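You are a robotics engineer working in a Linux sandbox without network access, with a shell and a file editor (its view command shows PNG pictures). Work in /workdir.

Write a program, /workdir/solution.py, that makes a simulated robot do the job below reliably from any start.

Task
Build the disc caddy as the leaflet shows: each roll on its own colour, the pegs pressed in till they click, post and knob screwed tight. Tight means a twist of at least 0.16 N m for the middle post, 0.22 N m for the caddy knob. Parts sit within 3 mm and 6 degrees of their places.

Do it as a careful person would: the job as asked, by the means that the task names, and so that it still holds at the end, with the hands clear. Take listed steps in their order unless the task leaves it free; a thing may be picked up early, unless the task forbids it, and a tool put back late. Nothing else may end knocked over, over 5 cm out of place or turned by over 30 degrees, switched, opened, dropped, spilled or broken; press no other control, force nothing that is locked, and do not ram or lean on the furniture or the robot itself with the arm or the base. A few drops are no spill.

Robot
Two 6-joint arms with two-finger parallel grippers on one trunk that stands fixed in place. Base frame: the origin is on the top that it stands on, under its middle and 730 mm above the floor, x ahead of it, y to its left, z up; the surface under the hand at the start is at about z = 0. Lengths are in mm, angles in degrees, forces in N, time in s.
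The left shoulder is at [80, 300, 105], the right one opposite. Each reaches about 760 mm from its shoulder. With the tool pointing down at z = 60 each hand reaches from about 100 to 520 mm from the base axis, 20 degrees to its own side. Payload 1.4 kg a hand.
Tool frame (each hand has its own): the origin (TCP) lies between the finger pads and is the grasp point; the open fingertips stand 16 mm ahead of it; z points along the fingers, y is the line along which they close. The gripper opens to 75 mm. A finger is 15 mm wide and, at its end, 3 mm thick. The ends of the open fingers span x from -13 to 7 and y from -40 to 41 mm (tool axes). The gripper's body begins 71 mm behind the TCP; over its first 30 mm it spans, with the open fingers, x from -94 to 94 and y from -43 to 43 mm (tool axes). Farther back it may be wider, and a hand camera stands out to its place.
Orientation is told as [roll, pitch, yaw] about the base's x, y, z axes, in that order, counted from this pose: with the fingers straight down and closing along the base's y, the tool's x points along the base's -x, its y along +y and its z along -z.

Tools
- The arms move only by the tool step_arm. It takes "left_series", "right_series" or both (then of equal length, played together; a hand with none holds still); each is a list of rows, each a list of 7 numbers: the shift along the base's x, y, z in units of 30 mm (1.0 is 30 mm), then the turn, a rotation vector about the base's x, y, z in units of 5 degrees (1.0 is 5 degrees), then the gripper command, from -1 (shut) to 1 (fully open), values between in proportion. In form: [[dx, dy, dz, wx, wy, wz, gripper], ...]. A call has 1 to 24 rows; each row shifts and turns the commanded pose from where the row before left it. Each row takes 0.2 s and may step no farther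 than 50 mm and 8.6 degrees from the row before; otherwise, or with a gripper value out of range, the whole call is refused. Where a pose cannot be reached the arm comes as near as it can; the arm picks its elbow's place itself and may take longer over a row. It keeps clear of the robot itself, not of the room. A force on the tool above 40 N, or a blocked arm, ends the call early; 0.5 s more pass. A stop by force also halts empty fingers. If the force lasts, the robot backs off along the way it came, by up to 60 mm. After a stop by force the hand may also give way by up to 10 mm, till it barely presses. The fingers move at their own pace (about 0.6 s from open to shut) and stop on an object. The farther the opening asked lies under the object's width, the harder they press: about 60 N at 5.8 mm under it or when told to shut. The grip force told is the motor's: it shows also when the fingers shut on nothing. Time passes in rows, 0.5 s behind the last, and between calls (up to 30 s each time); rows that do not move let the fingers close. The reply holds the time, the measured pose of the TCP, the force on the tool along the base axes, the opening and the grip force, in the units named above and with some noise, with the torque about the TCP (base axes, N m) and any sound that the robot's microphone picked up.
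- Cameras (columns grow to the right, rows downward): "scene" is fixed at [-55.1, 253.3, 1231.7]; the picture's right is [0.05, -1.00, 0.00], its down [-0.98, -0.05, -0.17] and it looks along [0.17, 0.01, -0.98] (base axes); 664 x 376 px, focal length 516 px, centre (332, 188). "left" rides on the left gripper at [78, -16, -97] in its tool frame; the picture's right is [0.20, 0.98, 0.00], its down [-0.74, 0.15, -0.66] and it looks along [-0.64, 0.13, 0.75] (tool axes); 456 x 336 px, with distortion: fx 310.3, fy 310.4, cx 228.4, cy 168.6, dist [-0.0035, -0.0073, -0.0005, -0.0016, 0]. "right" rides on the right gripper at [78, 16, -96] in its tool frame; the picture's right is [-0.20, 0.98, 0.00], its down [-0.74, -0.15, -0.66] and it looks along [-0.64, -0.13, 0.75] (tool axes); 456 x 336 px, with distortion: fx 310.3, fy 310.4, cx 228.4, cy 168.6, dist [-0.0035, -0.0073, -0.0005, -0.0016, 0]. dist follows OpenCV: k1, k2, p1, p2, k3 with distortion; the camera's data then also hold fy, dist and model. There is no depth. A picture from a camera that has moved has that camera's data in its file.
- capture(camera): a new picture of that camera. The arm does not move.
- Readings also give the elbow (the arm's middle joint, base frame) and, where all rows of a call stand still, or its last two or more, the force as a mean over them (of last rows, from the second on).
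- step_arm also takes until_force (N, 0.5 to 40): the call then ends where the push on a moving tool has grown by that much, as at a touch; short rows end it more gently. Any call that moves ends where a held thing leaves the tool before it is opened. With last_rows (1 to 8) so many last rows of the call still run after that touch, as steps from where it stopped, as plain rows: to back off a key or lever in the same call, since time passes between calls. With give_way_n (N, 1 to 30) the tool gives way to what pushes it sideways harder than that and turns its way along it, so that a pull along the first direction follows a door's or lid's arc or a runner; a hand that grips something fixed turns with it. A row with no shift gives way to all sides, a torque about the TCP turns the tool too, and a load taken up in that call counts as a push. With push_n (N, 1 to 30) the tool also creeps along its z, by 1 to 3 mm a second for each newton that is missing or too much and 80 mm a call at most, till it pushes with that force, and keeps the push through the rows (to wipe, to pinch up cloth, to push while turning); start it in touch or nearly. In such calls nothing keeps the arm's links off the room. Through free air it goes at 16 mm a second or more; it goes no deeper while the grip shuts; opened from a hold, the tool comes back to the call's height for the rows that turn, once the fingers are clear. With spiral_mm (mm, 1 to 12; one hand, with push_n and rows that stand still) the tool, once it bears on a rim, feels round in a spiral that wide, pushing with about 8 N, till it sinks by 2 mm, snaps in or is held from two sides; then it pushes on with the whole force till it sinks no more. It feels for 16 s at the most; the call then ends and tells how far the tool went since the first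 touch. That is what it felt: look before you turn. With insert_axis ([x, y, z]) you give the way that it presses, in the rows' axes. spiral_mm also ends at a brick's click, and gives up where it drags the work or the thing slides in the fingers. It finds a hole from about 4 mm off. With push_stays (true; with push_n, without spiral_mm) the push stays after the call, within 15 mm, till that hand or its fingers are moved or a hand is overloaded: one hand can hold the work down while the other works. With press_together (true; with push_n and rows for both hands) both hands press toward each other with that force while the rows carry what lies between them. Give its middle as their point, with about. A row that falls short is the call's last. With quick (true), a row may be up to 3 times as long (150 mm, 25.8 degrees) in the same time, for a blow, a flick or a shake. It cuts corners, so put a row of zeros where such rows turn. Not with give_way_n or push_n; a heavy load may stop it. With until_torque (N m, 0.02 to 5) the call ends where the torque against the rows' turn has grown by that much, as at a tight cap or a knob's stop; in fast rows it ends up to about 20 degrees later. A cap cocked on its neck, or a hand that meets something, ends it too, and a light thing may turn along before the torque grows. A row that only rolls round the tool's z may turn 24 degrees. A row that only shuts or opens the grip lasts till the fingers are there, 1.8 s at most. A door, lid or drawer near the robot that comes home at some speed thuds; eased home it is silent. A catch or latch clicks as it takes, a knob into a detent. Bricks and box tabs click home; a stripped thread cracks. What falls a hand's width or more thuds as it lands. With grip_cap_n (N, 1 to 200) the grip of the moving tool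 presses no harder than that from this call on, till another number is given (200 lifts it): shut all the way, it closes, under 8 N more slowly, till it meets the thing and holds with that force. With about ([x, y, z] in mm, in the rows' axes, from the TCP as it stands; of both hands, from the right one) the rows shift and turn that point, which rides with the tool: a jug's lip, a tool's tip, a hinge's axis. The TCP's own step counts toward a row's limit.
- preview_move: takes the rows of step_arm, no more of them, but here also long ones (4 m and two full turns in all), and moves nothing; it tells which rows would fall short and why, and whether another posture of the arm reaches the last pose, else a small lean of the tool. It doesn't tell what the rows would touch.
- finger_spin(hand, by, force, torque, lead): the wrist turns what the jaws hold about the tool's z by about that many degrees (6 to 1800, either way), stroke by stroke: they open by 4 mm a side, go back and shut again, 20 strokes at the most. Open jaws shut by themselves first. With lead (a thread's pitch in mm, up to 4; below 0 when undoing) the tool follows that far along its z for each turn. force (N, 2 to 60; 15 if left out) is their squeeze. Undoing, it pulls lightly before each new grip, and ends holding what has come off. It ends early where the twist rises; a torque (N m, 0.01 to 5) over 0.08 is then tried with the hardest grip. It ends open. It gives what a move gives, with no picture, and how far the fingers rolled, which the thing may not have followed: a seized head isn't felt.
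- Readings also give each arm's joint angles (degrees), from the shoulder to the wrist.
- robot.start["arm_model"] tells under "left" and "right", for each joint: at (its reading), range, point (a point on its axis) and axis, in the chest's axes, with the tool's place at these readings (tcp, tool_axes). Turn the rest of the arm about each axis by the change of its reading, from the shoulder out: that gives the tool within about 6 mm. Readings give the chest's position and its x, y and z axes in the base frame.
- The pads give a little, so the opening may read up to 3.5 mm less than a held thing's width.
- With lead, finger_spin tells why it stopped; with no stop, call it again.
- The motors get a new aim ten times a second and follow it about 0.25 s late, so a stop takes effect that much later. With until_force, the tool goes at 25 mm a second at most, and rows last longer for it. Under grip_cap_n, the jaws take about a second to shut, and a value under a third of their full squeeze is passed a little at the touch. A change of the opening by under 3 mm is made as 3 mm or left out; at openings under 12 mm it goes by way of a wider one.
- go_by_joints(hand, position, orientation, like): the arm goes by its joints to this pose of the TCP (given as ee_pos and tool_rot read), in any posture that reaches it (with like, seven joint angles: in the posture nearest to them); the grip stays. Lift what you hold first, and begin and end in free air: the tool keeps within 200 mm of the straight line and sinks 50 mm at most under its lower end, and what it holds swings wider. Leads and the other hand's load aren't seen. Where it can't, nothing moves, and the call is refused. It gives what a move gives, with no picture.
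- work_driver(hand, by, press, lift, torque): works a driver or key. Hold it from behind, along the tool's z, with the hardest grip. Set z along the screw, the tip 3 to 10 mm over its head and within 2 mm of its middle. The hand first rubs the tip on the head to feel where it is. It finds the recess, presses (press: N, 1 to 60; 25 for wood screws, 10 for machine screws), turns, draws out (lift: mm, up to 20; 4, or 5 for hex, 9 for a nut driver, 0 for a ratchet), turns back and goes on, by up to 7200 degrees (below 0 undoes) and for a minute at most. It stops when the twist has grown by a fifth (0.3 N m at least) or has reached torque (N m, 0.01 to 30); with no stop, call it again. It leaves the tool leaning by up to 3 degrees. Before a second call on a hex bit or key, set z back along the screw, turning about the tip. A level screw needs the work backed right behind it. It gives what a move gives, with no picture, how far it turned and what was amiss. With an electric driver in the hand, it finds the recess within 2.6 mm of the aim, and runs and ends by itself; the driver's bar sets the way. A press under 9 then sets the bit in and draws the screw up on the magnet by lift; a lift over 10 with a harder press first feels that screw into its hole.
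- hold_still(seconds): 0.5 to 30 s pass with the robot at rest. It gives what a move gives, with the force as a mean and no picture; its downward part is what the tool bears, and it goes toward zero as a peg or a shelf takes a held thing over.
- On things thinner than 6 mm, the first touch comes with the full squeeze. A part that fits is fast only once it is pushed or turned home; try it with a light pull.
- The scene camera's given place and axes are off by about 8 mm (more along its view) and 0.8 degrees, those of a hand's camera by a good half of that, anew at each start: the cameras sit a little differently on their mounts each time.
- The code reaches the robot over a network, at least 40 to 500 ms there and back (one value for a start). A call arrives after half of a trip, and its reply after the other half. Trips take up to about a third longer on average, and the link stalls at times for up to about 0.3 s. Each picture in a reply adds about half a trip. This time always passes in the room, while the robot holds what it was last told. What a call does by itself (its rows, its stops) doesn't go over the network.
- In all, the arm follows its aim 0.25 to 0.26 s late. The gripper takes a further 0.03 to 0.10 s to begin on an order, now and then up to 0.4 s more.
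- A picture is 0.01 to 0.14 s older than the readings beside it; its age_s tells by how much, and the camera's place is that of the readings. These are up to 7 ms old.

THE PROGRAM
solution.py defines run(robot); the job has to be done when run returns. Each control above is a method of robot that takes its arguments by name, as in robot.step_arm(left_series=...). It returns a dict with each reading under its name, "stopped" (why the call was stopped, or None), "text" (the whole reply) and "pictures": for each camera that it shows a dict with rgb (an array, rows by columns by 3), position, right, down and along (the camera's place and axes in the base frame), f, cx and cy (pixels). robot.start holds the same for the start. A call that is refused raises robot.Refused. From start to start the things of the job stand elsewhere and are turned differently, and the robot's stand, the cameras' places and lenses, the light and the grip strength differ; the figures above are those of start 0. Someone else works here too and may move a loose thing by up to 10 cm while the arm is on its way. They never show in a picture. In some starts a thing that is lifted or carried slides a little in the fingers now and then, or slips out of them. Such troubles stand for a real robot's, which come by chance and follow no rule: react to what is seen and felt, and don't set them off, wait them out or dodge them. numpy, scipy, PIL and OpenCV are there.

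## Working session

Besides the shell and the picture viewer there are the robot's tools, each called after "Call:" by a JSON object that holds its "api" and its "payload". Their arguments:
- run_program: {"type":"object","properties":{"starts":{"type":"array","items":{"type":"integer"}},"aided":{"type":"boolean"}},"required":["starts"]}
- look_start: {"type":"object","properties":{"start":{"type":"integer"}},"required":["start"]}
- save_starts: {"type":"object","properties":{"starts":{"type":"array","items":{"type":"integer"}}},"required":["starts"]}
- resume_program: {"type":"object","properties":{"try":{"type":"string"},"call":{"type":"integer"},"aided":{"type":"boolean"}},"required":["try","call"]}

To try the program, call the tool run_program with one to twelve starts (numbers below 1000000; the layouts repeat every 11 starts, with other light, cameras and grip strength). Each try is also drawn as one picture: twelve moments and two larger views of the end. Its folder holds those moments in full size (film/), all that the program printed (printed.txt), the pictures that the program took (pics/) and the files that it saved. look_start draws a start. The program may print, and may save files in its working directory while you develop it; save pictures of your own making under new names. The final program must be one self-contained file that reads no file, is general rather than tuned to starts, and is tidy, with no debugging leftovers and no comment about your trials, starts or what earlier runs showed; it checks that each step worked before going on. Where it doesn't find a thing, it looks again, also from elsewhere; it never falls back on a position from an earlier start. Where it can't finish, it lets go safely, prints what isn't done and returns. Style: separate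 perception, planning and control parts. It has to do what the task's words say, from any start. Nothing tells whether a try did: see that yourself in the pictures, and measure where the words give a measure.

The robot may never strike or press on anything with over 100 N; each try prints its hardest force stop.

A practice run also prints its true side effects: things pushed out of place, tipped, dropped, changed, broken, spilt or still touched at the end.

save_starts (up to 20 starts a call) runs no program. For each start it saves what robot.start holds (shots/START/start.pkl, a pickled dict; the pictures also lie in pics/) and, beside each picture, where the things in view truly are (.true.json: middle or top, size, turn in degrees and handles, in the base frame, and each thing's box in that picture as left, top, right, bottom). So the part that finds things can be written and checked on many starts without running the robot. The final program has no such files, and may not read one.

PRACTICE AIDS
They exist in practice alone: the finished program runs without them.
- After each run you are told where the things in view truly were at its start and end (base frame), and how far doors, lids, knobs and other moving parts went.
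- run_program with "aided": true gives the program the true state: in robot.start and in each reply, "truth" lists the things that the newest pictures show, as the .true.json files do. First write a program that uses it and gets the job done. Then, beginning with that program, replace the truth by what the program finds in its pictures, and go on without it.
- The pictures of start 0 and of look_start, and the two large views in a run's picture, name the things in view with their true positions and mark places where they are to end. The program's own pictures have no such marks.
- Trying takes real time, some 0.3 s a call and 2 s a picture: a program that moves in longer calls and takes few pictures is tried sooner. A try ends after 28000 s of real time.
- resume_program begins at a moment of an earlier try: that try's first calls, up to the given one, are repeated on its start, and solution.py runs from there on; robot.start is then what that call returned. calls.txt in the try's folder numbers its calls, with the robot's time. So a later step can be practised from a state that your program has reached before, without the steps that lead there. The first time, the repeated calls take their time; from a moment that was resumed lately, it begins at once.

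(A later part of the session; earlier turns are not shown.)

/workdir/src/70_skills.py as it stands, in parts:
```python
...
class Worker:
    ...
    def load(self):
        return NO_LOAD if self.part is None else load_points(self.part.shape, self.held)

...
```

Call:
{"api": "run_program", "payload": {"starts": [37,38,39,40,41,42,43,44,45,46,47,48]}}

```text
start 37: the program ran to its end; ended at 1439 s after 852 calls; force stops 0; side effects: none; picture: runs/044_start37/film.png
truly, at the start (base frame, mm): caddy base middle [318.0, 265.0, 18.0], turned -88.0 degrees; disc roll middle [307.0, -5.0, 24.0], turned 89.0 degrees; disc roll middle [124.0, 135.0, 24.0], turned 84.0 degrees; disc roll middle [205.0, 107.0, 24.0], turned 104.0 degrees; disc roll middle [221.0, -4.0, 24.0], turned 100.0 degrees; disc roll middle [295.0, 74.0, 24.0], turned 96.0 degrees; caddy lid middle [432.0, 516.0, 13.0], turned 93.0 degrees; brass collar middle [397.0, 6.0, 8.0], turned 122.0 degrees; guide peg middle [171.0, 592.0, 48.0], turned 66.0 degrees; guide peg middle [155.0, 556.0, 48.0], turned 66.0 degrees; guide peg middle [138.0, 519.0, 48.0], turned 66.0 degrees; guide peg middle [122.0, 483.0, 48.0], turned 66.0 degrees; guide peg middle [105.0, 447.0, 48.0], turned 66.0 degrees; guide peg middle [215.0, 573.0, 48.0], turned 66.0 degrees; guide peg middle [199.0, 536.0, 48.0], turned 66.0 degrees; guide peg middle [182.0, 500.0, 48.0], turned 66.0 degrees
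truly, at the end (base frame, mm): caddy base middle [318.0, 265.0, 18.0], turned -88.0 degrees; disc roll middle [259.0, 264.0, 46.0], turned 15.0 degrees; disc roll middle [301.0, 210.0, 46.0], turned 122.0 degrees; disc roll middle [365.0, 233.0, 46.0], turned 88.0 degrees; disc roll middle [362.0, 301.0, 46.0], turned 161.0 degrees; disc roll middle [297.0, 320.0, 46.0], turned -147.0 degrees; caddy lid middle [318.0, 264.0, 127.0], turned 61.0 degrees; brass collar middle [318.0, 264.0, 148.0], turned 148.0 degrees; guide peg middle [399.0, 298.0, 64.0], turned 25.0 degrees; guide peg middle [375.0, 197.0, 64.0], turned -27.0 degrees; guide peg middle [271.0, 190.0, 64.0], turned -39.0 degrees; guide peg middle [232.0, 286.0, 64.0], turned 19.0 degrees; guide peg middle [311.0, 353.0, 65.0], turned -35.0 degrees; guide peg middle [402.0, 238.0, 64.0], turned 12.0 degrees; guide peg middle [318.0, 177.0, 64.0], turned -23.0 degrees; guide peg middle [234.0, 237.0, 64.0], turned -19.0 degrees
The caddy is built.

start 38: the program ran to its end; ended at 1418 s after 918 calls; force stops 0; side effects: none; picture: runs/044_start38/film.png
truly, at the start (base frame, mm): caddy base middle [298.0, 257.0, 18.0], turned -81.0 degrees; disc roll middle [337.0, -38.0, 24.0], turned 119.0 degrees; disc roll middle [122.0, 160.0, 24.0], turned 117.0 degrees; disc roll middle [252.0, 74.0, 24.0], turned 88.0 degrees; disc roll middle [156.0, 62.0, 24.0], turned 56.0 degrees; disc roll middle [370.0, 69.0, 24.0], turned 111.0 degrees; caddy lid middle [414.0, 531.0, 13.0], turned 82.0 degrees; brass collar middle [436.0, 86.0, 8.0], turned 100.0 degrees; guide peg middle [184.0, 581.0, 48.0], turned 58.0 degrees; guide peg middle [163.0, 548.0, 48.0], turned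 58.0 degrees; guide peg middle [141.0, 514.0, 48.0], turned 58.0 degrees; guide peg middle [120.0, 480.0, 48.0], turned 58.0 degrees; guide peg middle [98.0, 447.0, 48.0], turned 58.0 degrees; middle post middle [437.0, -74.0, 72.0], turned 79.0 degrees; caddy knob middle [176.0, -55.0, 19.0], turned 89.0 degrees; blossom disc middle [381.0, -288.0, 35.0], turned -90.0 degrees
truly, at the end (base frame, mm): caddy base middle [298.0, 257.0, 18.0], turned -81.0 degrees; disc roll middle [240.0, 247.0, 46.0], turned 39.0 degrees; disc roll middle [290.0, 199.0, 46.0], turned 152.0 degrees; disc roll middle [351.0, 230.0, 46.0], turned 148.0 degrees; disc roll middle [339.0, 298.0, 46.0], turned 127.0 degrees; disc roll middle [272.0, 308.0, 46.0], turned -136.0 degrees; caddy lid middle [298.0, 257.0, 127.0], turned 40.0 degrees; brass collar middle [298.0, 257.0, 148.0], turned 101.0 degrees; guide peg middle [375.0, 300.0, 64.0], turned 12.0 degrees; guide peg middle [362.0, 197.0, 64.0], turned -27.0 degrees; guide peg middle [260.0, 177.0, 64.0], turned -41.0 degrees; guide peg middle [210.0, 268.0, 64.0], turned -64.0 degrees; guide peg middle [281.0, 343.0, 64.0], turned -40.0 degrees; guide peg middle [384.0, 240.0, 64.0], turned 18.0 degrees; guide peg middle [308.0, 169.0, 64.0], turned -18.0 degrees; guide peg middle [218.0, 220.0, 64.0], turned -25.0 degrees
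The caddy is built.

start 39: the program ran to its end; ended at 1311 s after 1058 calls; force stops 0; side effects: none; picture: runs/044_start39/film.png
truly, at the start (base frame, mm): caddy base middle [248.0, 312.0, 18.0], turned -97.0 degrees; disc roll middle [270.0, 44.0, 24.0], turned 84.0 degrees; disc roll middle [156.0, 136.0, 24.0], turned 78.0 degrees; disc roll middle [254.0, 148.0, 24.0], turned 94.0 degrees; disc roll middle [190.0, 52.0, 24.0], turned 84.0 degrees; disc roll middle [374.0, 140.0, 24.0], turned 101.0 degrees; caddy lid middle [385.0, 576.0, 13.0], turned 86.0 degrees; brass collar middle [352.0, 52.0, 8.0], turned 107.0 degrees; guide peg middle [95.0, 658.0, 48.0], turned 104.0 degrees; guide peg middle [105.0, 619.0, 48.0], turned 104.0 degrees; guide peg middle [114.0, 581.0, 48.0], turned 104.0 degrees; guide peg middle [124.0, 542.0, 48.0], turned 104.0 degrees; guide peg middle [134.0, 503.0, 48.0], turned 104.0 degrees; guide peg middle [141.0, 670.0, 48.0], turned 104.0 degrees; guide peg middle [151.0, 631.0, 48.0], turned 104.0 degrees; guide peg middle [161.0, 592.0, 48.0], turned 104.0 degrees
truly, at the end (base frame, mm): caddy base middle [248.0, 312.0, 18.0], turned -97.0 degrees; disc roll middle [190.0, 319.0, 46.0], turned -98.0 degrees; disc roll middle [223.0, 260.0, 46.0], turned 56.0 degrees; disc roll middle [289.0, 272.0, 46.0], turned 131.0 degrees; disc roll middle [299.0, 339.0, 46.0], turned 109.0 degrees; disc roll middle [238.0, 370.0, 46.0], turned -166.0 degrees; caddy lid middle [248.0, 312.0, 127.0], turned 49.0 degrees; brass collar middle [248.0, 312.0, 148.0], turned 151.0 degrees; guide peg middle [294.0, 236.0, 64.0], turned 80.0 degrees; guide peg middle [190.0, 245.0, 64.0], turned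 30.0 degrees; guide peg middle [167.0, 347.0, 64.0], turned 87.0 degrees; guide peg middle [256.0, 400.0, 64.0], turned 36.0 degrees; guide peg middle [334.0, 332.0, 64.0], turned -103.0 degrees; guide peg middle [327.0, 272.0, 64.0], turned 44.0 degrees; guide peg middle [234.0, 225.0, 64.0], turned 6.0 degrees; guide peg middle [161.0, 298.0, 64.0], turned -8.0 degrees
Trouble: the green roll is not where it was
The caddy is built.

start 40: the program ran to its end; ended at 1577 s after 892 calls; force stops 0; side effects: none; picture: runs/044_start40/film.png
truly, at the start (base frame, mm): caddy base middle [281.0, 265.0, 18.0], turned -92.0 degrees; disc roll middle [305.0, 21.0, 24.0], turned 81.0 degrees; disc roll middle [94.0, 136.0, 24.0], turned 126.0 degrees; disc roll middle [303.0, 98.0, 24.0], turned 82.0 degrees; disc roll middle [195.0, -8.0, 24.0], turned 98.0 degrees; disc roll middle [392.0, 84.0, 24.0], turned 108.0 degrees; caddy lid middle [406.0, 522.0, 13.0], turned 89.0 degrees; brass collar middle [399.0, 4.0, 8.0], turned 110.0 degrees; guide peg middle [208.0, 626.0, 48.0], turned 69.0 degrees; guide peg middle [194.0, 589.0, 48.0], turned 69.0 degrees; guide peg middle [180.0, 552.0, 48.0], turned 69.0 degrees; guide peg middle [165.0, 514.0, 48.0], turned 69.0 degrees; guide peg middle [151.0, 477.0, 48.0], turned 69.0 degrees; guide peg middle [253.0, 609.0, 48.0], turned 69.0 degrees; guide peg middle [239.0, 572.0, 48.0], turned 69.0 degrees; guide peg middle [224.0, 534.0, 48.0], turned 69.0 degrees
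truly, at the end (base frame, mm): caddy base middle [281.0, 265.0, 18.0], turned -92.0 degrees; disc roll middle [222.0, 269.0, 46.0], turned -1.0 degrees; disc roll middle [261.0, 211.0, 46.0], turned 169.0 degrees; disc roll middle [326.0, 230.0, 46.0], turned 127.0 degrees; disc roll middle [329.0, 296.0, 46.0], turned 167.0 degrees; disc roll middle [265.0, 322.0, 46.0], turned -157.0 degrees; caddy lid middle [281.0, 265.0, 127.0], turned 46.0 degrees; brass collar middle [281.0, 265.0, 148.0], turned 148.0 degrees; guide peg middle [365.0, 293.0, 64.0], turned 79.0 degrees; guide peg middle [333.0, 194.0, 64.0], turned 0.0 degrees; guide peg middle [229.0, 194.0, 64.0], turned -31.0 degrees; guide peg middle [197.0, 293.0, 64.0], turned 35.0 degrees; guide peg middle [281.0, 354.0, 64.0], turned 12.0 degrees; guide peg middle [363.0, 232.0, 64.0], turned 52.0 degrees; guide peg middle [274.0, 177.0, 64.0], turned -19.0 degrees; guide peg middle [195.0, 245.0, 64.0], turned -47.0 degrees
The caddy is built.

start 41: the program ran to its end; ended at 1266 s after 909 calls; force stops 0; side effects: none; picture: runs/044_start41/film.png
truly, at the start (base frame, mm): caddy base middle [283.0, 153.0, 18.0], turned -83.0 degrees; disc roll middle [295.0, -97.0, 24.0], turned 89.0 degrees; disc roll middle [106.0, 83.0, 24.0], turned 96.0 degrees; disc roll middle [264.0, -15.0, 24.0], turned 115.0 degrees; disc roll middle [159.0, -103.0, 24.0], turned 69.0 degrees; disc roll middle [368.0, -12.0, 24.0], turned 88.0 degrees; caddy lid middle [419.0, 441.0, 13.0], turned 86.0 degrees; brass collar middle [385.0, -79.0, 8.0], turned 109.0 degrees; guide peg middle [146.0, 507.0, 48.0], turned 112.0 degrees; guide peg middle [161.0, 470.0, 48.0], turned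 112.0 degrees; guide peg middle [207.0, 359.0, 48.0], turned 112.0 degrees; guide peg middle [190.0, 525.0, 48.0], turned 112.0 degrees; guide peg middle [236.0, 414.0, 48.0], turned 112.0 degrees; guide peg middle [251.0, 377.0, 48.0], turned 112.0 degrees; middle post middle [316.0, -195.0, 72.0], turned 84.0 degrees; caddy knob middle [261.0, -208.0, 19.0], turned 105.0 degrees
truly, at the end (base frame, mm): caddy base middle [283.0, 153.0, 18.0], turned -83.0 degrees; disc roll middle [225.0, 146.0, 46.0], turned 16.0 degrees; disc roll middle [272.0, 98.0, 46.0], turned 111.0 degrees; disc roll middle [334.0, 125.0, 46.0], turned -175.0 degrees; disc roll middle [325.0, 192.0, 46.0], turned 149.0 degrees; disc roll middle [258.0, 206.0, 46.0], turned -152.0 degrees; caddy lid middle [283.0, 154.0, 127.0], turned 32.0 degrees; brass collar middle [283.0, 153.0, 148.0], turned 126.0 degrees; guide peg middle [346.0, 92.0, 64.0], turned 58.0 degrees; guide peg middle [243.0, 74.0, 64.0], turned 0.0 degrees; guide peg middle [195.0, 167.0, 64.0], turned -5.0 degrees; guide peg middle [268.0, 241.0, 64.0], turned 28.0 degrees; guide peg middle [328.0, 229.0, 64.0], turned 44.0 degrees; guide peg middle [361.0, 194.0, 64.0], turned 111.0 degrees; guide peg middle [369.0, 134.0, 64.0], turned 21.0 degrees; guide peg middle [291.0, 66.0, 64.0], turned -3.0 degrees
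The caddy is built.

start 42: the program ran to its end; ended at 1378 s after 995 calls; force stops 0; side effects: none; picture: runs/044_start42/film.png
truly, at the start (base frame, mm): caddy base middle [260.0, 47.0, 18.0], turned -88.0 degrees; disc roll middle [294.0, -179.0, 24.0], turned 75.0 degrees; disc roll middle [154.0, -114.0, 24.0], turned 102.0 degrees; disc roll middle [291.0, -107.0, 24.0], turned 88.0 degrees; disc roll middle [168.0, -195.0, 24.0], turned 83.0 degrees; disc roll middle [396.0, -104.0, 24.0], turned 94.0 degrees; caddy lid middle [482.0, 301.0, 13.0], turned 99.0 degrees; brass collar middle [375.0, -166.0, 8.0], turned 85.0 degrees; guide peg middle [200.0, 376.0, 48.0], turned 74.0 degrees; guide peg middle [189.0, 338.0, 48.0], turned 74.0 degrees; guide peg middle [177.0, 299.0, 48.0], turned 74.0 degrees; guide peg middle [166.0, 261.0, 48.0], turned 74.0 degrees; guide peg middle [155.0, 222.0, 48.0], turned 74.0 degrees; guide peg middle [246.0, 362.0, 48.0], turned 74.0 degrees; guide peg middle [235.0, 324.0, 48.0], turned 74.0 degrees; guide peg middle [223.0, 286.0, 48.0], turned 74.0 degrees
truly, at the end (base frame, mm): caddy base middle [260.0, 47.0, 18.0], turned -89.0 degrees; disc roll middle [202.0, 45.0, 46.0], turned 149.0 degrees; disc roll middle [245.0, -8.0, 46.0], turned 56.0 degrees; disc roll middle [309.0, 15.0, 46.0], turned 74.0 degrees; disc roll middle [307.0, 83.0, 46.0], turned 84.0 degrees; disc roll middle [241.0, 103.0, 46.0], turned 111.0 degrees; caddy lid middle [261.0, 48.0, 127.0], turned 47.0 degrees; brass collar middle [260.0, 48.0, 148.0], turned 130.0 degrees; guide peg middle [343.0, 79.0, 64.0], turned -44.0 degrees; guide peg middle [317.0, -21.0, 64.0], turned 14.0 degrees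; guide peg middle [213.0, -27.0, 64.0], turned -38.0 degrees; guide peg middle [175.0, 69.0, 65.0], turned -31.0 degrees; guide peg middle [255.0, 135.0, 64.0], turned 119.0 degrees; guide peg middle [344.0, 19.0, 64.0], turned -101.0 degrees; guide peg middle [260.0, -41.0, 64.0], turned -20.0 degrees; guide peg middle [176.0, 21.0, 64.0], turned -20.0 degrees
The caddy is built.

start 43: the program ran to its end; ended at 1271 s after 888 calls; force stops 0; side effects: none; picture: runs/044_start43/film.png
truly, at the start (base frame, mm): caddy base middle [297.0, 262.0, 18.0], turned -93.0 degrees; disc roll middle [290.0, 10.0, 24.0], turned 77.0 degrees; disc roll middle [125.0, 133.0, 24.0], turned 101.0 degrees; disc roll middle [273.0, 84.0, 24.0], turned 86.0 degrees; disc roll middle [187.0, 2.0, 24.0], turned 50.0 degrees; disc roll middle [384.0, 95.0, 24.0], turned 72.0 degrees; caddy lid middle [433.0, 531.0, 13.0], turned 90.0 degrees; brass collar middle [352.0, -2.0, 8.0], turned 79.0 degrees; guide peg middle [121.0, 588.0, 48.0], turned 108.0 degrees; guide peg middle [133.0, 550.0, 48.0], turned 108.0 degrees; guide peg middle [146.0, 512.0, 48.0], turned 108.0 degrees; guide peg middle [158.0, 474.0, 48.0], turned 108.0 degrees; guide peg middle [167.0, 603.0, 48.0], turned 108.0 degrees; guide peg middle [179.0, 565.0, 48.0], turned 108.0 degrees; guide peg middle [191.0, 527.0, 48.0], turned 108.0 degrees; guide peg middle [204.0, 489.0, 48.0], turned 108.0 degrees
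truly, at the end (base frame, mm): caddy base middle [297.0, 262.0, 18.0], turned -93.0 degrees; disc roll middle [239.0, 265.0, 46.0], turned -1.0 degrees; disc roll middle [276.0, 208.0, 46.0], turned 129.0 degrees; disc roll middle [341.0, 224.0, 46.0], turned 132.0 degrees; disc roll middle [345.0, 292.0, 46.0], turned 115.0 degrees; disc roll middle [282.0, 319.0, 46.0], turned 166.0 degrees; caddy lid middle [297.0, 262.0, 127.0], turned 49.0 degrees; brass collar middle [296.0, 262.0, 148.0], turned 116.0 degrees; guide peg middle [347.0, 190.0, 64.0], turned -37.0 degrees; guide peg middle [243.0, 192.0, 64.0], turned 0.0 degrees; guide peg middle [213.0, 291.0, 64.0], turned -26.0 degrees; guide peg middle [298.0, 350.0, 64.0], turned 57.0 degrees; guide peg middle [381.0, 288.0, 65.0], turned 80.0 degrees; guide peg middle [378.0, 227.0, 64.0], turned 44.0 degrees; guide peg middle [289.0, 174.0, 64.0], turned 17.0 degrees; guide peg middle [211.0, 243.0, 64.0], turned 24.0 degrees
Trouble: the green roll is not where it was
The caddy is built.

start 44: the program ran to its end; ended at 1781 s after 1007 calls; force stops 0; side effects: none; picture: runs/044_start44/film.png
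truly, at the start (base frame, mm): caddy base middle [283.0, 427.0, 18.0], turned -92.0 degrees; disc roll middle [227.0, 147.0, 24.0], turned 96.0 degrees; disc roll middle [172.0, 244.0, 24.0], turned 96.0 degrees; disc roll middle [243.0, 248.0, 24.0], turned 85.0 degrees; disc roll middle [114.0, 126.0, 24.0], turned 86.0 degrees; disc roll middle [351.0, 251.0, 24.0], turned 100.0 degrees; caddy lid middle [321.0, 715.0, 13.0], turned 97.0 degrees; brass collar middle [365.0, 179.0, 8.0], turned 81.0 degrees; guide peg middle [72.0, 715.0, 48.0], turned 90.0 degrees; guide peg middle [72.0, 675.0, 48.0], turned 90.0 degrees; guide peg middle [72.0, 635.0, 48.0], turned 90.0 degrees; guide peg middle [72.0, 595.0, 48.0], turned 90.0 degrees; guide peg middle [72.0, 555.0, 48.0], turned 90.0 degrees; guide peg middle [120.0, 715.0, 48.0], turned 90.0 degrees; guide peg middle [120.0, 675.0, 48.0], turned 90.0 degrees; guide peg middle [120.0, 635.0, 48.0], turned 90.0 degrees
truly, at the end (base frame, mm): caddy base middle [283.0, 427.0, 18.0], turned -92.0 degrees; disc roll middle [225.0, 428.0, 46.0], turned 127.0 degrees; disc roll middle [262.0, 372.0, 46.0], turned 104.0 degrees; disc roll middle [328.0, 391.0, 46.0], turned 106.0 degrees; disc roll middle [332.0, 458.0, 46.0], turned 159.0 degrees; disc roll middle [268.0, 483.0, 46.0], turned 176.0 degrees; caddy lid middle [283.0, 427.0, 127.0], turned 69.0 degrees; brass collar middle [283.0, 427.0, 148.0], turned 139.0 degrees; guide peg middle [334.0, 355.0, 64.0], turned 99.0 degrees; guide peg middle [231.0, 356.0, 64.0], turned 13.0 degrees; guide peg middle [199.0, 455.0, 64.0], turned 52.0 degrees; guide peg middle [340.0, 494.0, 64.0], turned 28.0 degrees; guide peg middle [367.0, 454.0, 64.0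], turned -60.0 degrees; guide peg middle [365.0, 393.0, 64.0], turned 15.0 degrees; guide peg middle [276.0, 339.0, 64.0], turned 20.0 degrees; guide peg middle [197.0, 406.0, 64.0], turned 77.0 degrees
The caddy is built.

start 45: the program ran to its end; ended at 1258 s after 946 calls; force stops 0; side effects: none; picture: runs/044_start45/film.png
truly, at the start (base frame, mm): caddy base middle [271.0, 271.0, 18.0], turned -95.0 degrees; disc roll middle [274.0, -3.0, 24.0], turned 86.0 degrees; disc roll middle [100.0, 146.0, 24.0], turned 88.0 degrees; disc roll middle [259.0, 116.0, 24.0], turned 91.0 degrees; disc roll middle [122.0, 42.0, 24.0], turned 100.0 degrees; disc roll middle [364.0, 59.0, 24.0], turned 64.0 degrees; caddy lid middle [434.0, 539.0, 13.0], turned 82.0 degrees; brass collar middle [376.0, -11.0, 8.0], turned 64.0 degrees; guide peg middle [171.0, 600.0, 48.0], turned 96.0 degrees; guide peg middle [175.0, 561.0, 48.0], turned 96.0 degrees; guide peg middle [179.0, 521.0, 48.0], turned 96.0 degrees; guide peg middle [183.0, 481.0, 48.0], turned 96.0 degrees; guide peg middle [187.0, 441.0, 48.0], turned 96.0 degrees; guide peg middle [219.0, 605.0, 48.0], turned 96.0 degrees; guide peg middle [223.0, 565.0, 48.0], turned 96.0 degrees; guide peg middle [227.0, 526.0, 48.0], turned 96.0 degrees
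truly, at the end (base frame, mm): caddy base middle [271.0, 271.0, 18.0], turned -95.0 degrees; disc roll middle [212.0, 276.0, 46.0], turned 5.0 degrees; disc roll middle [249.0, 218.0, 46.0], turned 129.0 degrees; disc roll middle [314.0, 233.0, 46.0], turned 134.0 degrees; disc roll middle [319.0, 302.0, 46.0], turned 170.0 degrees; disc roll middle [257.0, 328.0, 46.0], turned 165.0 degrees; caddy lid middle [271.0, 271.0, 127.0], turned 43.0 degrees; brass collar middle [270.0, 271.0, 148.0], turned 150.0 degrees; guide peg middle [331.0, 336.0, 64.0], turned 69.0 degrees; guide peg middle [228.0, 349.0, 64.0], turned 15.0 degrees; guide peg middle [184.0, 255.0, 64.0], turned -20.0 degrees; guide peg middle [260.0, 184.0, 64.0], turned 12.0 degrees; guide peg middle [351.0, 234.0, 64.0], turned 50.0 degrees; guide peg middle [356.0, 294.0, 64.0], turned 54.0 degrees; guide peg middle [275.0, 359.0, 64.0], turned 39.0 degrees; guide peg middle [188.0, 303.0, 64.0], turned 79.0 degrees
Trouble: stopped on the way: stopped in row 4 (left hand): the held thing left the tool; the commanded pose is now the measured one
The caddy is built.

start 46: the program ran to its end; ended at 1529 s after 909 calls; force stops 0; side effects: none; picture: runs/044_start46/film.png
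truly, at the start (base frame, mm): caddy base middle [322.0, 357.0, 18.0], turned -95.0 degrees; disc roll middle [296.0, 115.0, 24.0], turned 97.0 degrees; disc roll middle [134.0, 224.0, 24.0], turned 99.0 degrees; disc roll middle [214.0, 187.0, 24.0], turned 93.0 degrees; disc roll middle [107.0, 121.0, 24.0], turned 54.0 degrees; disc roll middle [320.0, 184.0, 24.0], turned 91.0 degrees; caddy lid middle [427.0, 602.0, 13.0], turned 86.0 degrees; brass collar middle [354.0, 70.0, 8.0], turned 82.0 degrees; guide peg middle [164.0, 708.0, 48.0], turned 75.0 degrees; guide peg middle [154.0, 670.0, 48.0], turned 75.0 degrees; guide peg middle [144.0, 631.0, 48.0], turned 75.0 degrees; guide peg middle [133.0, 593.0, 48.0], turned 75.0 degrees; guide peg middle [123.0, 554.0, 48.0], turned 75.0 degrees; guide peg middle [211.0, 696.0, 48.0], turned 75.0 degrees; guide peg middle [200.0, 657.0, 48.0], turned 75.0 degrees; guide peg middle [190.0, 619.0, 48.0], turned 75.0 degrees
truly, at the end (base frame, mm): caddy base middle [322.0, 357.0, 18.0], turned -95.0 degrees; disc roll middle [265.0, 361.0, 46.0], turned -89.0 degrees; disc roll middle [300.0, 304.0, 46.0], turned 23.0 degrees; disc roll middle [365.0, 320.0, 46.0], turned -151.0 degrees; disc roll middle [372.0, 386.0, 46.0], turned 106.0 degrees; disc roll middle [310.0, 412.0, 46.0], turned -145.0 degrees; caddy lid middle [322.0, 357.0, 127.0], turned 58.0 degrees; brass collar middle [322.0, 357.0, 148.0], turned 134.0 degrees; guide peg middle [383.0, 421.0, 64.0], turned 108.0 degrees; guide peg middle [370.0, 283.0, 65.0], turned 3.0 degrees; guide peg middle [266.0, 288.0, 65.0], turned -3.0 degrees; guide peg middle [240.0, 389.0, 64.0], turned 23.0 degrees; guide peg middle [402.0, 319.0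, 64.0], turned 59.0 degrees; guide peg middle [311.0, 269.0, 64.0], turned -2.0 degrees; guide peg middle [235.0, 340.0, 64.0], turned 59.0 degrees; guide peg middle [280.0, 434.0, 64.0], turned -12.0 degrees
Trouble: the yellow roll is not where it was
Trouble: the white roll did not come up
Trouble: the white roll is not seen in the fingers
Trouble: the peg is not where it was
The caddy is built.

start 47: the program ran to its end; ended at 1292 s after 878 calls; force stops 0; side effects: none; picture: runs/044_start47/film.png
truly, at the start (base frame, mm): caddy base middle [297.0, 276.0, 18.0], turned -91.0 degrees; disc roll middle [321.0, 17.0, 24.0], turned 86.0 degrees; disc roll middle [115.0, 109.0, 24.0], turned 126.0 degrees; disc roll middle [290.0, 112.0, 24.0], turned 83.0 degrees; disc roll middle [209.0, 62.0, 24.0], turned 102.0 degrees; disc roll middle [372.0, 121.0, 24.0], turned 73.0 degrees; caddy lid middle [401.0, 532.0, 13.0], turned 95.0 degrees; brass collar middle [393.0, 35.0, 8.0], turned 101.0 degrees; guide peg middle [146.0, 588.0, 48.0], turned 95.0 degrees; guide peg middle [149.0, 548.0, 48.0], turned 95.0 degrees; guide peg middle [153.0, 508.0, 48.0], turned 95.0 degrees; guide peg middle [156.0, 468.0, 48.0], turned 95.0 degrees; guide peg middle [194.0, 592.0, 48.0], turned 95.0 degrees; guide peg middle [197.0, 552.0, 48.0], turned 95.0 degrees; guide peg middle [201.0, 512.0, 48.0], turned 95.0 degrees; middle post middle [353.0, -58.0, 72.0], turned 91.0 degrees
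truly, at the end (base frame, mm): caddy base middle [297.0, 276.0, 18.0], turned -92.0 degrees; disc roll middle [238.0, 277.0, 46.0], turned 7.0 degrees; disc roll middle [276.0, 222.0, 46.0], turned 132.0 degrees; disc roll middle [342.0, 240.0, 46.0], turned 126.0 degrees; disc roll middle [345.0, 308.0, 46.0], turned 159.0 degrees; disc roll middle [280.0, 331.0, 46.0], turned 23.0 degrees; caddy lid middle [296.0, 276.0, 127.0], turned 58.0 degrees; brass collar middle [296.0, 276.0, 148.0], turned 136.0 degrees; guide peg middle [349.0, 205.0, 64.0], turned 39.0 degrees; guide peg middle [245.0, 204.0, 64.0], turned -5.0 degrees; guide peg middle [212.0, 303.0, 64.0], turned -35.0 degrees; guide peg middle [296.0, 365.0, 64.0], turned 36.0 degrees; guide peg middle [353.0, 344.0, 64.0], turned 14.0 degrees; guide peg middle [380.0, 304.0, 64.0], turned 57.0 degrees; guide peg middle [379.0, 244.0, 64.0], turned 35.0 degrees; guide peg middle [291.0, 188.0, 64.0], turned 8.0 degrees
Trouble: the blue roll is not where it was
The caddy is built.

start 48: the program ran to its end; ended at 1263 s after 894 calls; force stops 0; side effects: none; picture: runs/044_start48/film.png
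truly, at the start (base frame, mm): caddy base middle [318.0, 265.0, 18.0], turned -88.0 degrees; disc roll middle [307.0, -5.0, 24.0], turned 89.0 degrees; disc roll middle [124.0, 135.0, 24.0], turned 84.0 degrees; disc roll middle [205.0, 107.0, 24.0], turned 104.0 degrees; disc roll middle [221.0, -4.0, 24.0], turned 100.0 degrees; disc roll middle [295.0, 74.0, 24.0], turned 96.0 degrees; caddy lid middle [432.0, 516.0, 13.0], turned 93.0 degrees; brass collar middle [397.0, 6.0, 8.0], turned 122.0 degrees; guide peg middle [171.0, 592.0, 48.0], turned 66.0 degrees; guide peg middle [155.0, 556.0, 48.0], turned 66.0 degrees; guide peg middle [138.0, 519.0, 48.0], turned 66.0 degrees; guide peg middle [122.0, 483.0, 48.0], turned 66.0 degrees; guide peg middle [105.0, 447.0, 48.0], turned 66.0 degrees; guide peg middle [215.0, 573.0, 48.0], turned 66.0 degrees; guide peg middle [199.0, 536.0, 48.0], turned 66.0 degrees; guide peg middle [182.0, 500.0, 48.0], turned 66.0 degrees
truly, at the end (base frame, mm): caddy base middle [318.0, 265.0, 18.0], turned -88.0 degrees; disc roll middle [259.0, 263.0, 46.0], turned 15.0 degrees; disc roll middle [301.0, 210.0, 46.0], turned 127.0 degrees; disc roll middle [366.0, 233.0, 46.0], turned 88.0 degrees; disc roll middle [363.0, 300.0, 46.0], turned 161.0 degrees; disc roll middle [297.0, 319.0, 46.0], turned -147.0 degrees; caddy lid middle [318.0, 264.0, 127.0], turned 53.0 degrees; brass collar middle [318.0, 265.0, 148.0], turned 155.0 degrees; guide peg middle [399.0, 298.0, 64.0], turned 28.0 degrees; guide peg middle [374.0, 197.0, 64.0], turned -27.0 degrees; guide peg middle [271.0, 190.0, 64.0], turned -39.0 degrees; guide peg middle [232.0, 286.0, 64.0], turned -75.0 degrees; guide peg middle [311.0, 353.0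, 64.0], turned -36.0 degrees; guide peg middle [402.0, 238.0, 64.0], turned 9.0 degrees; guide peg middle [318.0, 177.0, 64.0], turned -26.0 degrees; guide peg middle [234.0, 238.0, 64.0], turned -21.0 degrees
The caddy is built.
```

```bash
cd /workdir && cat nt.sh && for s in 37 38 39 40 41 42 43 44 45 46 47 48; do echo "== $s"; grep -E "twists|TROUBLE|leant|Traceback" runs/044_start$s/notes.txt | cut -c1-200; done; ls runs/044_start46 | head -50
```

```text
#!/bin/bash
# nt.sh RUN pattern [width]
grep -v settle runs/$1/notes.txt | grep -E "$2" | cut -c1-${3:-170}
== 37
[159 p29 t328] twists [0.3  0.31 0.38]
[847 p136 t1431] twists [0.22 0.32 0.43]
== 38
[167 p29 t320] twists [0.29 0.29 0.36 0.3  0.5 ]
[914 p138 t1412] twists [0.24 0.32 0.39 0.54]
== 39
[178 p28 t276] twists [0.22 0.27 0.37]
[311 p48 t410] TROUBLE the green roll is not where it was
[1053 p145 t1305] twists [0.27 0.33 0.44]
== 40
[171 p28 t350] twists [0.31 0.33 0.46]
[888 p135 t1570] twists [0.2  0.31 0.35 0.41 0.53]
== 41
[159 p30 t300] twists [0.23 0.32 0.35 0.47]
[905 p141 t1260] twists [0.27 0.49]
== 42
[191 p41 t352] twists [0.27 0.3  0.41]
[990 p156 t1371] twists [0.24 0.31 0.42 0.55]
== 43
[173 p30 t294] twists [0.23 0.35 0.5 ]
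[279 p50 t418] TROUBLE the green roll is not where it was
[884 p142 t1265] twists [0.18 0.27 0.33 0.34 0.5 ]
== 44
[154 p28 t365] twists [0.35 0.46]
[1003 p143 t1774] twists [0.23 0.33 0.44]
== 45
[175 p28 t285] twists [0.23 0.32 0.3  0.41]
[755 p121 t913] TROUBLE stopped on the way: stopped in row 4 (left hand): the held thing left the tool; the commanded pose is now the measured one
[943 p146 t1254] twists [0.34 0.28 0.4  0.5 ]
== 46
[157 p29 t327] twists [0.27 0.33 0.44]
[248 p43 t447] TROUBLE the yellow roll is not where it was
[324 p56 t547] TROUBLE the white roll did not come up
[331 p58 t559] TROUBLE the white roll is not seen in the fingers
[420 p74 t686] TROUBLE the peg is not where it was
[905 p154 t1522] twists [0.24 0.33 0.39 0.45]
== 47
[164 p28 t283] twists [0.29 0.24 0.46]
[172 p30 t296] TROUBLE the blue roll is not where it was
[874 p141 t1286] twists [0.21 0.3  0.32 0.48]
== 48
[153 p29 t293] twists [0.26 0.33 0.53]
[890 p138 t1257] twists [0.28 0.38 0.46]
calls.txt
ck_1.pkl
ck_10.pkl
ck_11.pkl
ck_12.pkl
ck_13.pkl
ck_14.pkl
ck_15.pkl
ck_16.pkl
ck_17.pkl
ck_18.pkl
ck_19.pkl
ck_2.pkl
ck_3.pkl
ck_4.pkl
ck_5.pkl
ck_6.pkl
ck_7.pkl
ck_8.pkl
ck_9.pkl
film
film.png
log.pkl
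notes.txt
pics
printed.txt
solution.py
```

View /workdir/runs/044_start46/film.png

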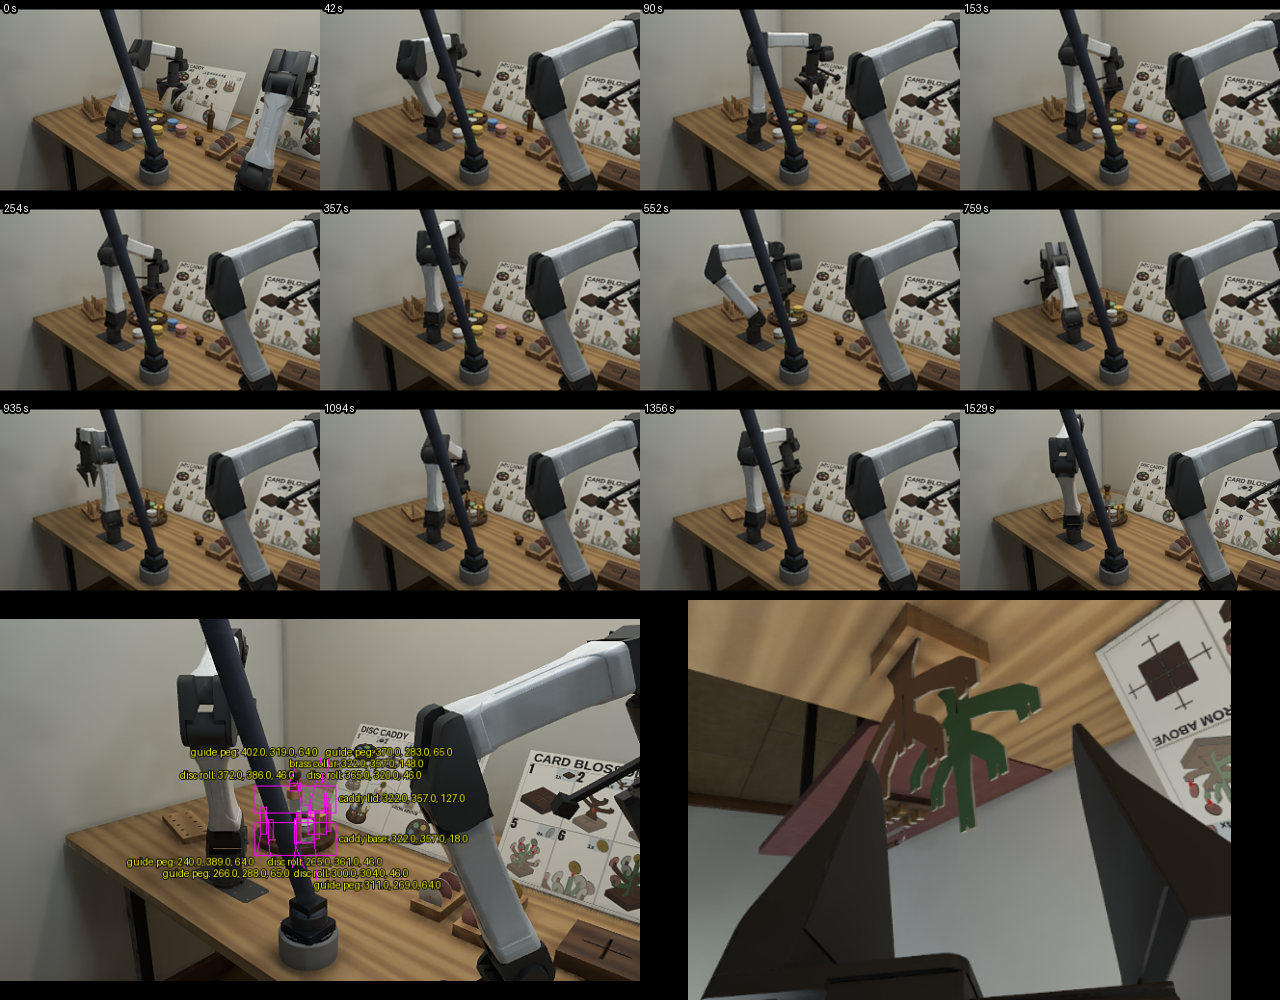

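```bash
cd /workdir && for s in 37 38 39 40 41 42 43 44 45 46 47 48; do f=runs/044_start$s/notes.txt; echo "== $s snaps $(grep -c -E "! step_arm.*(snap|click)" $f) rims $(grep -c ' rim ' $f) other: $(grep -E '  ! ' $f | grep -v -E 'preview_move|snap|until_torque|torque' | cut -c1-150 | sed 's/.*step_arm//' | sort | uniq -c | sort -rn | head -3 | tr '\n' ';' | cut -c1-330)"; grep "seated post" $f | tail -1 | cut -c1-110;  grep "seated knob" $f | tail -1| cut -c1-110; done
```

```text
== 37 snaps 10 rims 0 other: 
[153 p29 t318] seated post [-0.28 -0.85  2.23  0.03 -0.06  0.  ] 0.84 196
[842 p136 t1422] seated knob [-0.07  0.4   0.01 -0.39 -0.25  0.  ] 0.98 91
== 38 snaps 10 rims 2 other: 
[160 p29 t307] seated post [-0.12 -0.3  -0.02 -0.24  0.07 -0.  ] 0.91 235
[908 p138 t1400] seated knob [-0.46  0.1   0.01 -0.43  0.27  0.  ] 0.93 113
== 39 snaps 10 rims 2 other: 
[173 p28 t269] seated post [ 0.07 -0.31 -0.24 -0.22 -0.1   0.  ] 0.87 192
[1049 p145 t1298] seated knob [ 0.59  0.06 -0.11  0.23 -0.13 -0.  ] 0.96 88
== 40 snaps 10 rims 1 other: 
[166 p28 t340] seated post [-0.15 -0.54  0.72 -0.07 -0.05  0.  ] 0.84 197
[881 p135 t1556] seated knob [ 0.08  0.31 -0.4  -0.19 -0.45  0.  ] 0.94 92
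== 41 snaps 10 rims 3 other: 
[153 p30 t291] seated post [-0.37 -0.19  0.3  -0.12  0.04 -0.  ] 0.93 221
[902 p141 t1254] seated knob [ 0.24 -0.12 -0.34 -0.02  0.11  0.  ] 0.97 94
== 42 snaps 10 rims 0 other: 
[185 p41 t344] seated post [-0.05 -0.1  -0.19 -0.22  0.18 -0.  ] 0.95 232
[984 p156 t1361] seated knob [-0.32 -0.07  0.01  1.16  0.68 -0.01] 0.93 107
== 43 snaps 10 rims 0 other: 
[168 p30 t286] seated post [-0.02 -0.22  0.11 -0.06 -0.04  0.  ] 0.94 218
[877 p142 t1254] seated knob [ 0.08  0.16 -0.1   0.37 -0.03 -0.  ] 0.96 89
== 44 snaps 10 rims 3 other: 
[149 p28 t356] seated post [ 0.19 -0.25  0.25  0.14  0.04 -0.  ] 0.93 218
[997 p143 t1761] seated knob [-0.38  0.09 -0.28 -0.22  0.66 -0.  ] 0.93 99
== 45 snaps 10 rims 3 other:       1  ['stopped in row 4 (left hand): the held thing left the tool; the commanded pose is now the measured one'];
[169 p28 t276] seated post [-0.08 -0.52  0.66  0.07 -0.04  0.  ] 0.91 219
[938 p146 t1245] seated knob [-0.66 -0.02  0.1  -0.74  0.47 -0.  ] 0.93 110
== 46 snaps 10 rims 1 other:       1  ['stopped in row 3 (left hand): the held thing left the tool; the commanded pose is now the measured one'];      1  ['stopped in row 1 (left hand): the held thing left the tool; the commanded pose is now the measured one'];
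[152 p29 t318] seated post [ 0.07 -0.35 -0.47 -0.28 -0.05 -0.  ] 0.82 197
[899 p154 t1511] seated knob [ 0.43 -0.12 -0.47  0.45  0.4   0.  ] 0.98 92
== 47 snaps 10 rims 1 other: 
[158 p28 t275] seated post [-0.09 -0.44  0.66  0.18 -0.09  0.  ] 0.91 195
[868 p141 t1276] seated knob [ 0.4  -0.01  0.21  0.07  0.22 -0.  ] 0.99 86
== 48 snaps 10 rims 0 other: 
[148 p29 t286] seated post [-0.1  -0.18 -0.07 -0.25  0.02 -0.  ] 0.87 224
[884 p138 t1248] seated knob [-0.21  0.04  0.36 -0.64 -0.88  0.01] 0.98 105
```

```bash
cd /workdir && grep -v settle runs/044_start45/notes.txt | grep -v preview | awk '/===== lid/{p=1} p{print; n++} n>22{exit}' | cut -c1-210; echo; grep -v settle runs/044_start46/notes.txt | grep -v preview | awk '/===== white/{p=1} p{print; n++} n>24{exit}' | cut -c1-210
```

```text
[711 p111 t862] ===== lid
[712 p111 t862] grip lid 20 38
[716 p112 t868] locate lid [-2.95  0.41 -0.26] 0.99 219 0.68
[719 p113 t871] locate lid [ 0.62  0.27 -2.12] 0.95 296 0.67
[721 p114 t874] locate lid [ 0.21 -0.53 -2.27] 0.9 256 0.52
[721 p114 t874] grasp miss 0.8492835645420623 [0.04 0.01 0.09]
[722 p114 t875] opening 39.4 50.1 held [ 4.01  0.73 25.04]
[723 p114 t876] bring lid 38 twist 0
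[726 p115 t881] held lid [-0.22  0.5  -0.51 -0.6   0.05  0.02] 0.87 199 [-0.23  0.5  -0.5  -0.6   0.06  0.02] 0.87 199
[726 p115 t881] base [ 4.78 -1.1   1.07 -0.16 -0.34 -0.82] 0.84 318
[728 p116 t884] held lid [-0.24  0.5  -0.51 -0.62  0.06  0.02] 0.89 202 [-0.25  0.5  -0.5  -0.62  0.06  0.02] 0.89 202
[728 p116 t884] base [-0.72  0.27  1.23 -0.26 -0.12 -0.  ] 0.81 538
[729 p116 t885] aligned 1.9 [-0.38  0.14 56.38]
[730 p116 t886] down 46 [-0.01  0.22 44.8 ] [ 1.8 -0.2 -0.8]
[731 p116 t888] down 36 [ 0.11  0.18 35.95] [ 1.1 -0.5  0.4]
[732 p116 t889] down 24 [ 0.27  0.26 24.17] [ 0.6 -0.1 -0.9]
[733 p116 t890] down 12 [ 0.52  0.39 12.17] [ 0.2 -0.3 -1.1]
[734 p116 t892] down 2 [-0.63  0.12  1.27] [1.3 0.6 0.1]
[735 p116 t893] down -2.5 [-0.34 -0.75  0.01] [-0.6 -0.2  2.9]
[738 p117 t895] base [-0.07 -0.15  1.14 -0.26 -0.    0.01] 0.75 839
[738 p117 t895] seated lid [-0.42 -0.54  0.1  -0.03 -0.41 -0.  ] 0.97 226
[738 p117 t895] CHECKPOINT 17 call 738
[738 p117 t895] ===== collar

[301 p52 t515] ===== white roll
[307 p52 t515] grip white roll 0 29
[313 p53 t531] locate white roll [ 0.36 -5.82 -0.08] 0.72 72 0.4
[316 p54 t536] locate white roll [-2.65 11.51  0.76] 0.89 284 0.21
[318 p55 t539] locate white roll [-0.72 -0.11  0.91] 0.91 340 0.33
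[318 p55 t539] grasp miss 3.7538719836759165 [ 0.01  0.67 -0.  ]
[322 p56 t543] locate white roll [-0.88  0.12  1.  ] 0.9 332 0.35
[322 p56 t543] grasp miss 0.6034764158077074 [ 0.11 -0.16  0.17]
[323 p56 t546] opening 49.1 16.5 held [-1.5  -0.25 49.31]
[324 p56 t547]   ! step_arm ['stopped in row 3 (left hand): the held thing left the tool; the commanded pose is now the measured one']
[324 p56 t547] TROUBLE the white roll did not come up
[325 p56 t548]   ! step_arm ['stopped in row 1 (left hand): the held thing left the tool; the commanded pose is now the measured one']
[326 p57 t548] held search white roll [-3.82 -3.34 11.4   0.61 -1.48 -0.  ] 0.58 160
[328 p57 t554] bring white roll 35 twist -75
[331 p58 t559] held white roll [ 1.83  0.78 -2.49 -0.22  0.29 -0.  ] 0.35 107 [ 9.45 -0.26 -0.44  0.13  8.82 -0.  ] 0.39 125
[331 p58 t559] TROUBLE the white roll is not seen in the fingers
[342 p61 t579] search white roll [(121.0, 218.0, 0.49), (131.0, 178.0, 0.17)]
[347 p61 t579] grip white roll 0 30
[351 p62 t588] locate white roll [  0.52 -10.15  -0.1 ] 0.79 79 0.51
[354 p63 t594] locate white roll [-4.57 11.42  0.91] 0.89 281 0.25
[356 p64 t597] locate white roll [-0.55  0.1   0.78] 0.9 336 0.33
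[356 p64 t597] grasp miss 1.8313256026352887 [-0.05  0.49 -0.07]
[358 p64 t600] opening 48.9 16.2 held [-1.17 -0.21 48.28]
[359 p64 t602] bring white roll 35 twist -75
[363 p65 t610] held white roll [-0.46 -0.03 -0.21  0.02 -0.15 -0.  ] 0.91 255 [-0.49 -0.03 -0.18  0.02 -0.17  0.  ] 0.92 256
```

```bash
cd /workdir && grep -v settle runs/044_start45/notes.txt | grep -v preview | awk '/===== collar/{p=1} p{print; n++} n>18{exit}' | cut -c1-190; cat > t70.py <<'E'
import pickle,sys,numpy as np
run,a,b=sys.argv[1],int(sys.argv[2]),int(sys.argv[3])
st,L=pickle.load(open(f'runs/{run}/log.pkl','rb'))
for e in L:
    if e.get('n') and a<=e['n']<=b:
        r=e['r']
        if 'left_ee_pos' in r: print(e['n'],e['kind'],round(r['time'],1),r['left_ee_pos'],r['left_opening'],r['left_finger_force'],r['left_ft_force'],r.get('stopped'),r.get('heard'))
        else: print(e['n'],e['kind'])
E
python t70.py 044_start46 322 332; python t70.py 044_start45 750 760
```

```text
[738 p117 t895] ===== collar
[738 p117 t895] grip collar 20 29
[742 p118 t900] locate collar [-2.67  3.    0.04] 0.9 38 0.54
[745 p119 t904] locate collar [ 0.29  0.42 -0.9 ] 0.99 82 0.35
[747 p120 t906] locate collar [ 1.89  0.96 -1.47] 0.94 82 0.31
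[747 p120 t906] grasp miss 4.393286098429083 [-0.32 -0.13  0.07]
[751 p121 t908] locate collar [-0.26 -0.68 -1.35] 0.98 85 0.36
[751 p121 t908] grasp miss 1.3789102821829078 [-0.19 -0.12  0.21]
[753 p121 t910] opening 23.3 50.0 held [ 3.41 -0.2  21.99]
[754 p121 t911] bring collar 29 twist 0
[755 p121 t913]   ! step_arm ['stopped in row 4 (left hand): the held thing left the tool; the commanded pose is now the measured one']
[755 p121 t913] TROUBLE stopped on the way: stopped in row 4 (left hand): the held thing left the tool; the commanded pose is now the measured one
[765 p124 t926] search collar [(395.0, -19.0, 0.52), (380.0, -164.0, 0.09)]
[765 p124 t926] grip collar 20 28
[768 p125 t930] locate collar [-4.42  3.25 -0.05] 0.93 39 0.52
[771 p126 t933] locate collar [ 1.44  1.97 -0.98] 0.98 80 0.32
[773 p127 t935] locate collar [ 0.13 -0.75 -1.68] 0.98 84 0.28
[773 p127 t935] grasp miss 4.795870818686001 [-0.2  -0.14 -0.19]
[777 p128 t938] locate collar [-0.62 -1.24 -1.47] 0.98 85 0.35
322 capture
323 step_arm 545.5 [128.0, 214.0, 50.8] 49.1 16.5 [-0.4, -0.1, 0.6] None None
324 step_arm 547.3 [127.3, 214.1, 67.0] 42.1 0.0 [-2.0, 0.7, -1.6] stopped in row 3 (left hand): the held thing left the tool; the commanded pose is now the measured one None
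325 step_arm 548.1 [127.2, 214.1, 67.0] 28.9 0.1 [-1.6, 0.0, -1.2] stopped in row 1 (left hand): the held thing left the tool; the commanded pose is now the measured one None
326 capture
327 step_arm 552.1 [125.8, 215.6, 158.7] 0.3 0.1 [0.2, -1.3, -0.5] None None
328 step_arm 553.5 [126.4, 217.8, 160.0] 0.3 0.1 [0.1, -1.1, 1.9] None None
329 step_arm 557.2 [297.1, 300.8, 240.5] 0.3 0.1 [0.4, -2.0, -0.3] None None
330 step_arm 559.2 [300.4, 301.7, 132.1] 0.3 0.0 [0.2, -0.5, 1.4] None None
331 capture
332 step_arm 562.5 [300.2, 301.7, 132.0] 0.3 0.0 [1.3, -0.9, 1.5] None None
750 step_arm 908.3 [374.0, -4.6, 20.0] 41.4 0.0 [0.3, 1.3, -1.2] None None
751 capture
752 step_arm 909.2 [373.5, -5.2, 21.7] 41.4 0.1 [2.7, -2.7, -1.2] None None
753 step_arm 910.1 [373.6, -6.1, 21.9] 23.3 50.0 [2.2, -1.4, 0.4] None None
754 step_arm 911.3 [370.5, -4.1, 35.6] 23.3 49.4 [-0.1, -0.2, -2.1] None None
755 step_arm 913.3 [370.8, -2.2, 161.5] 0.0 25.8 [-0.1, -0.6, 0.8] stopped in row 4 (left hand): the held thing left the tool; the commanded pose is now the measured one None
756 step_arm 915.5 [370.8, -2.2, 161.4] 0.0 25.6 [0.7, -0.1, -0.1] None None
757 step_arm 916.9 [369.8, -0.9, 200.1] 0.0 25.7 [-6.7, 6.4, -6.7] None None
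758 step_arm 917.8 [371.2, -1.8, 198.6] 0.0 25.6 [4.8, -3.8, 3.5] None None
759 step_arm 918.6 [371.2, -1.7, 198.4] 0.0 26.0 [2.5, -2.4, 3.1] None None
760 step_arm 921.3 [185.9, 76.1, 203.4] 0.0 26.2 [1.6, -1.1, 2.0] None None
```

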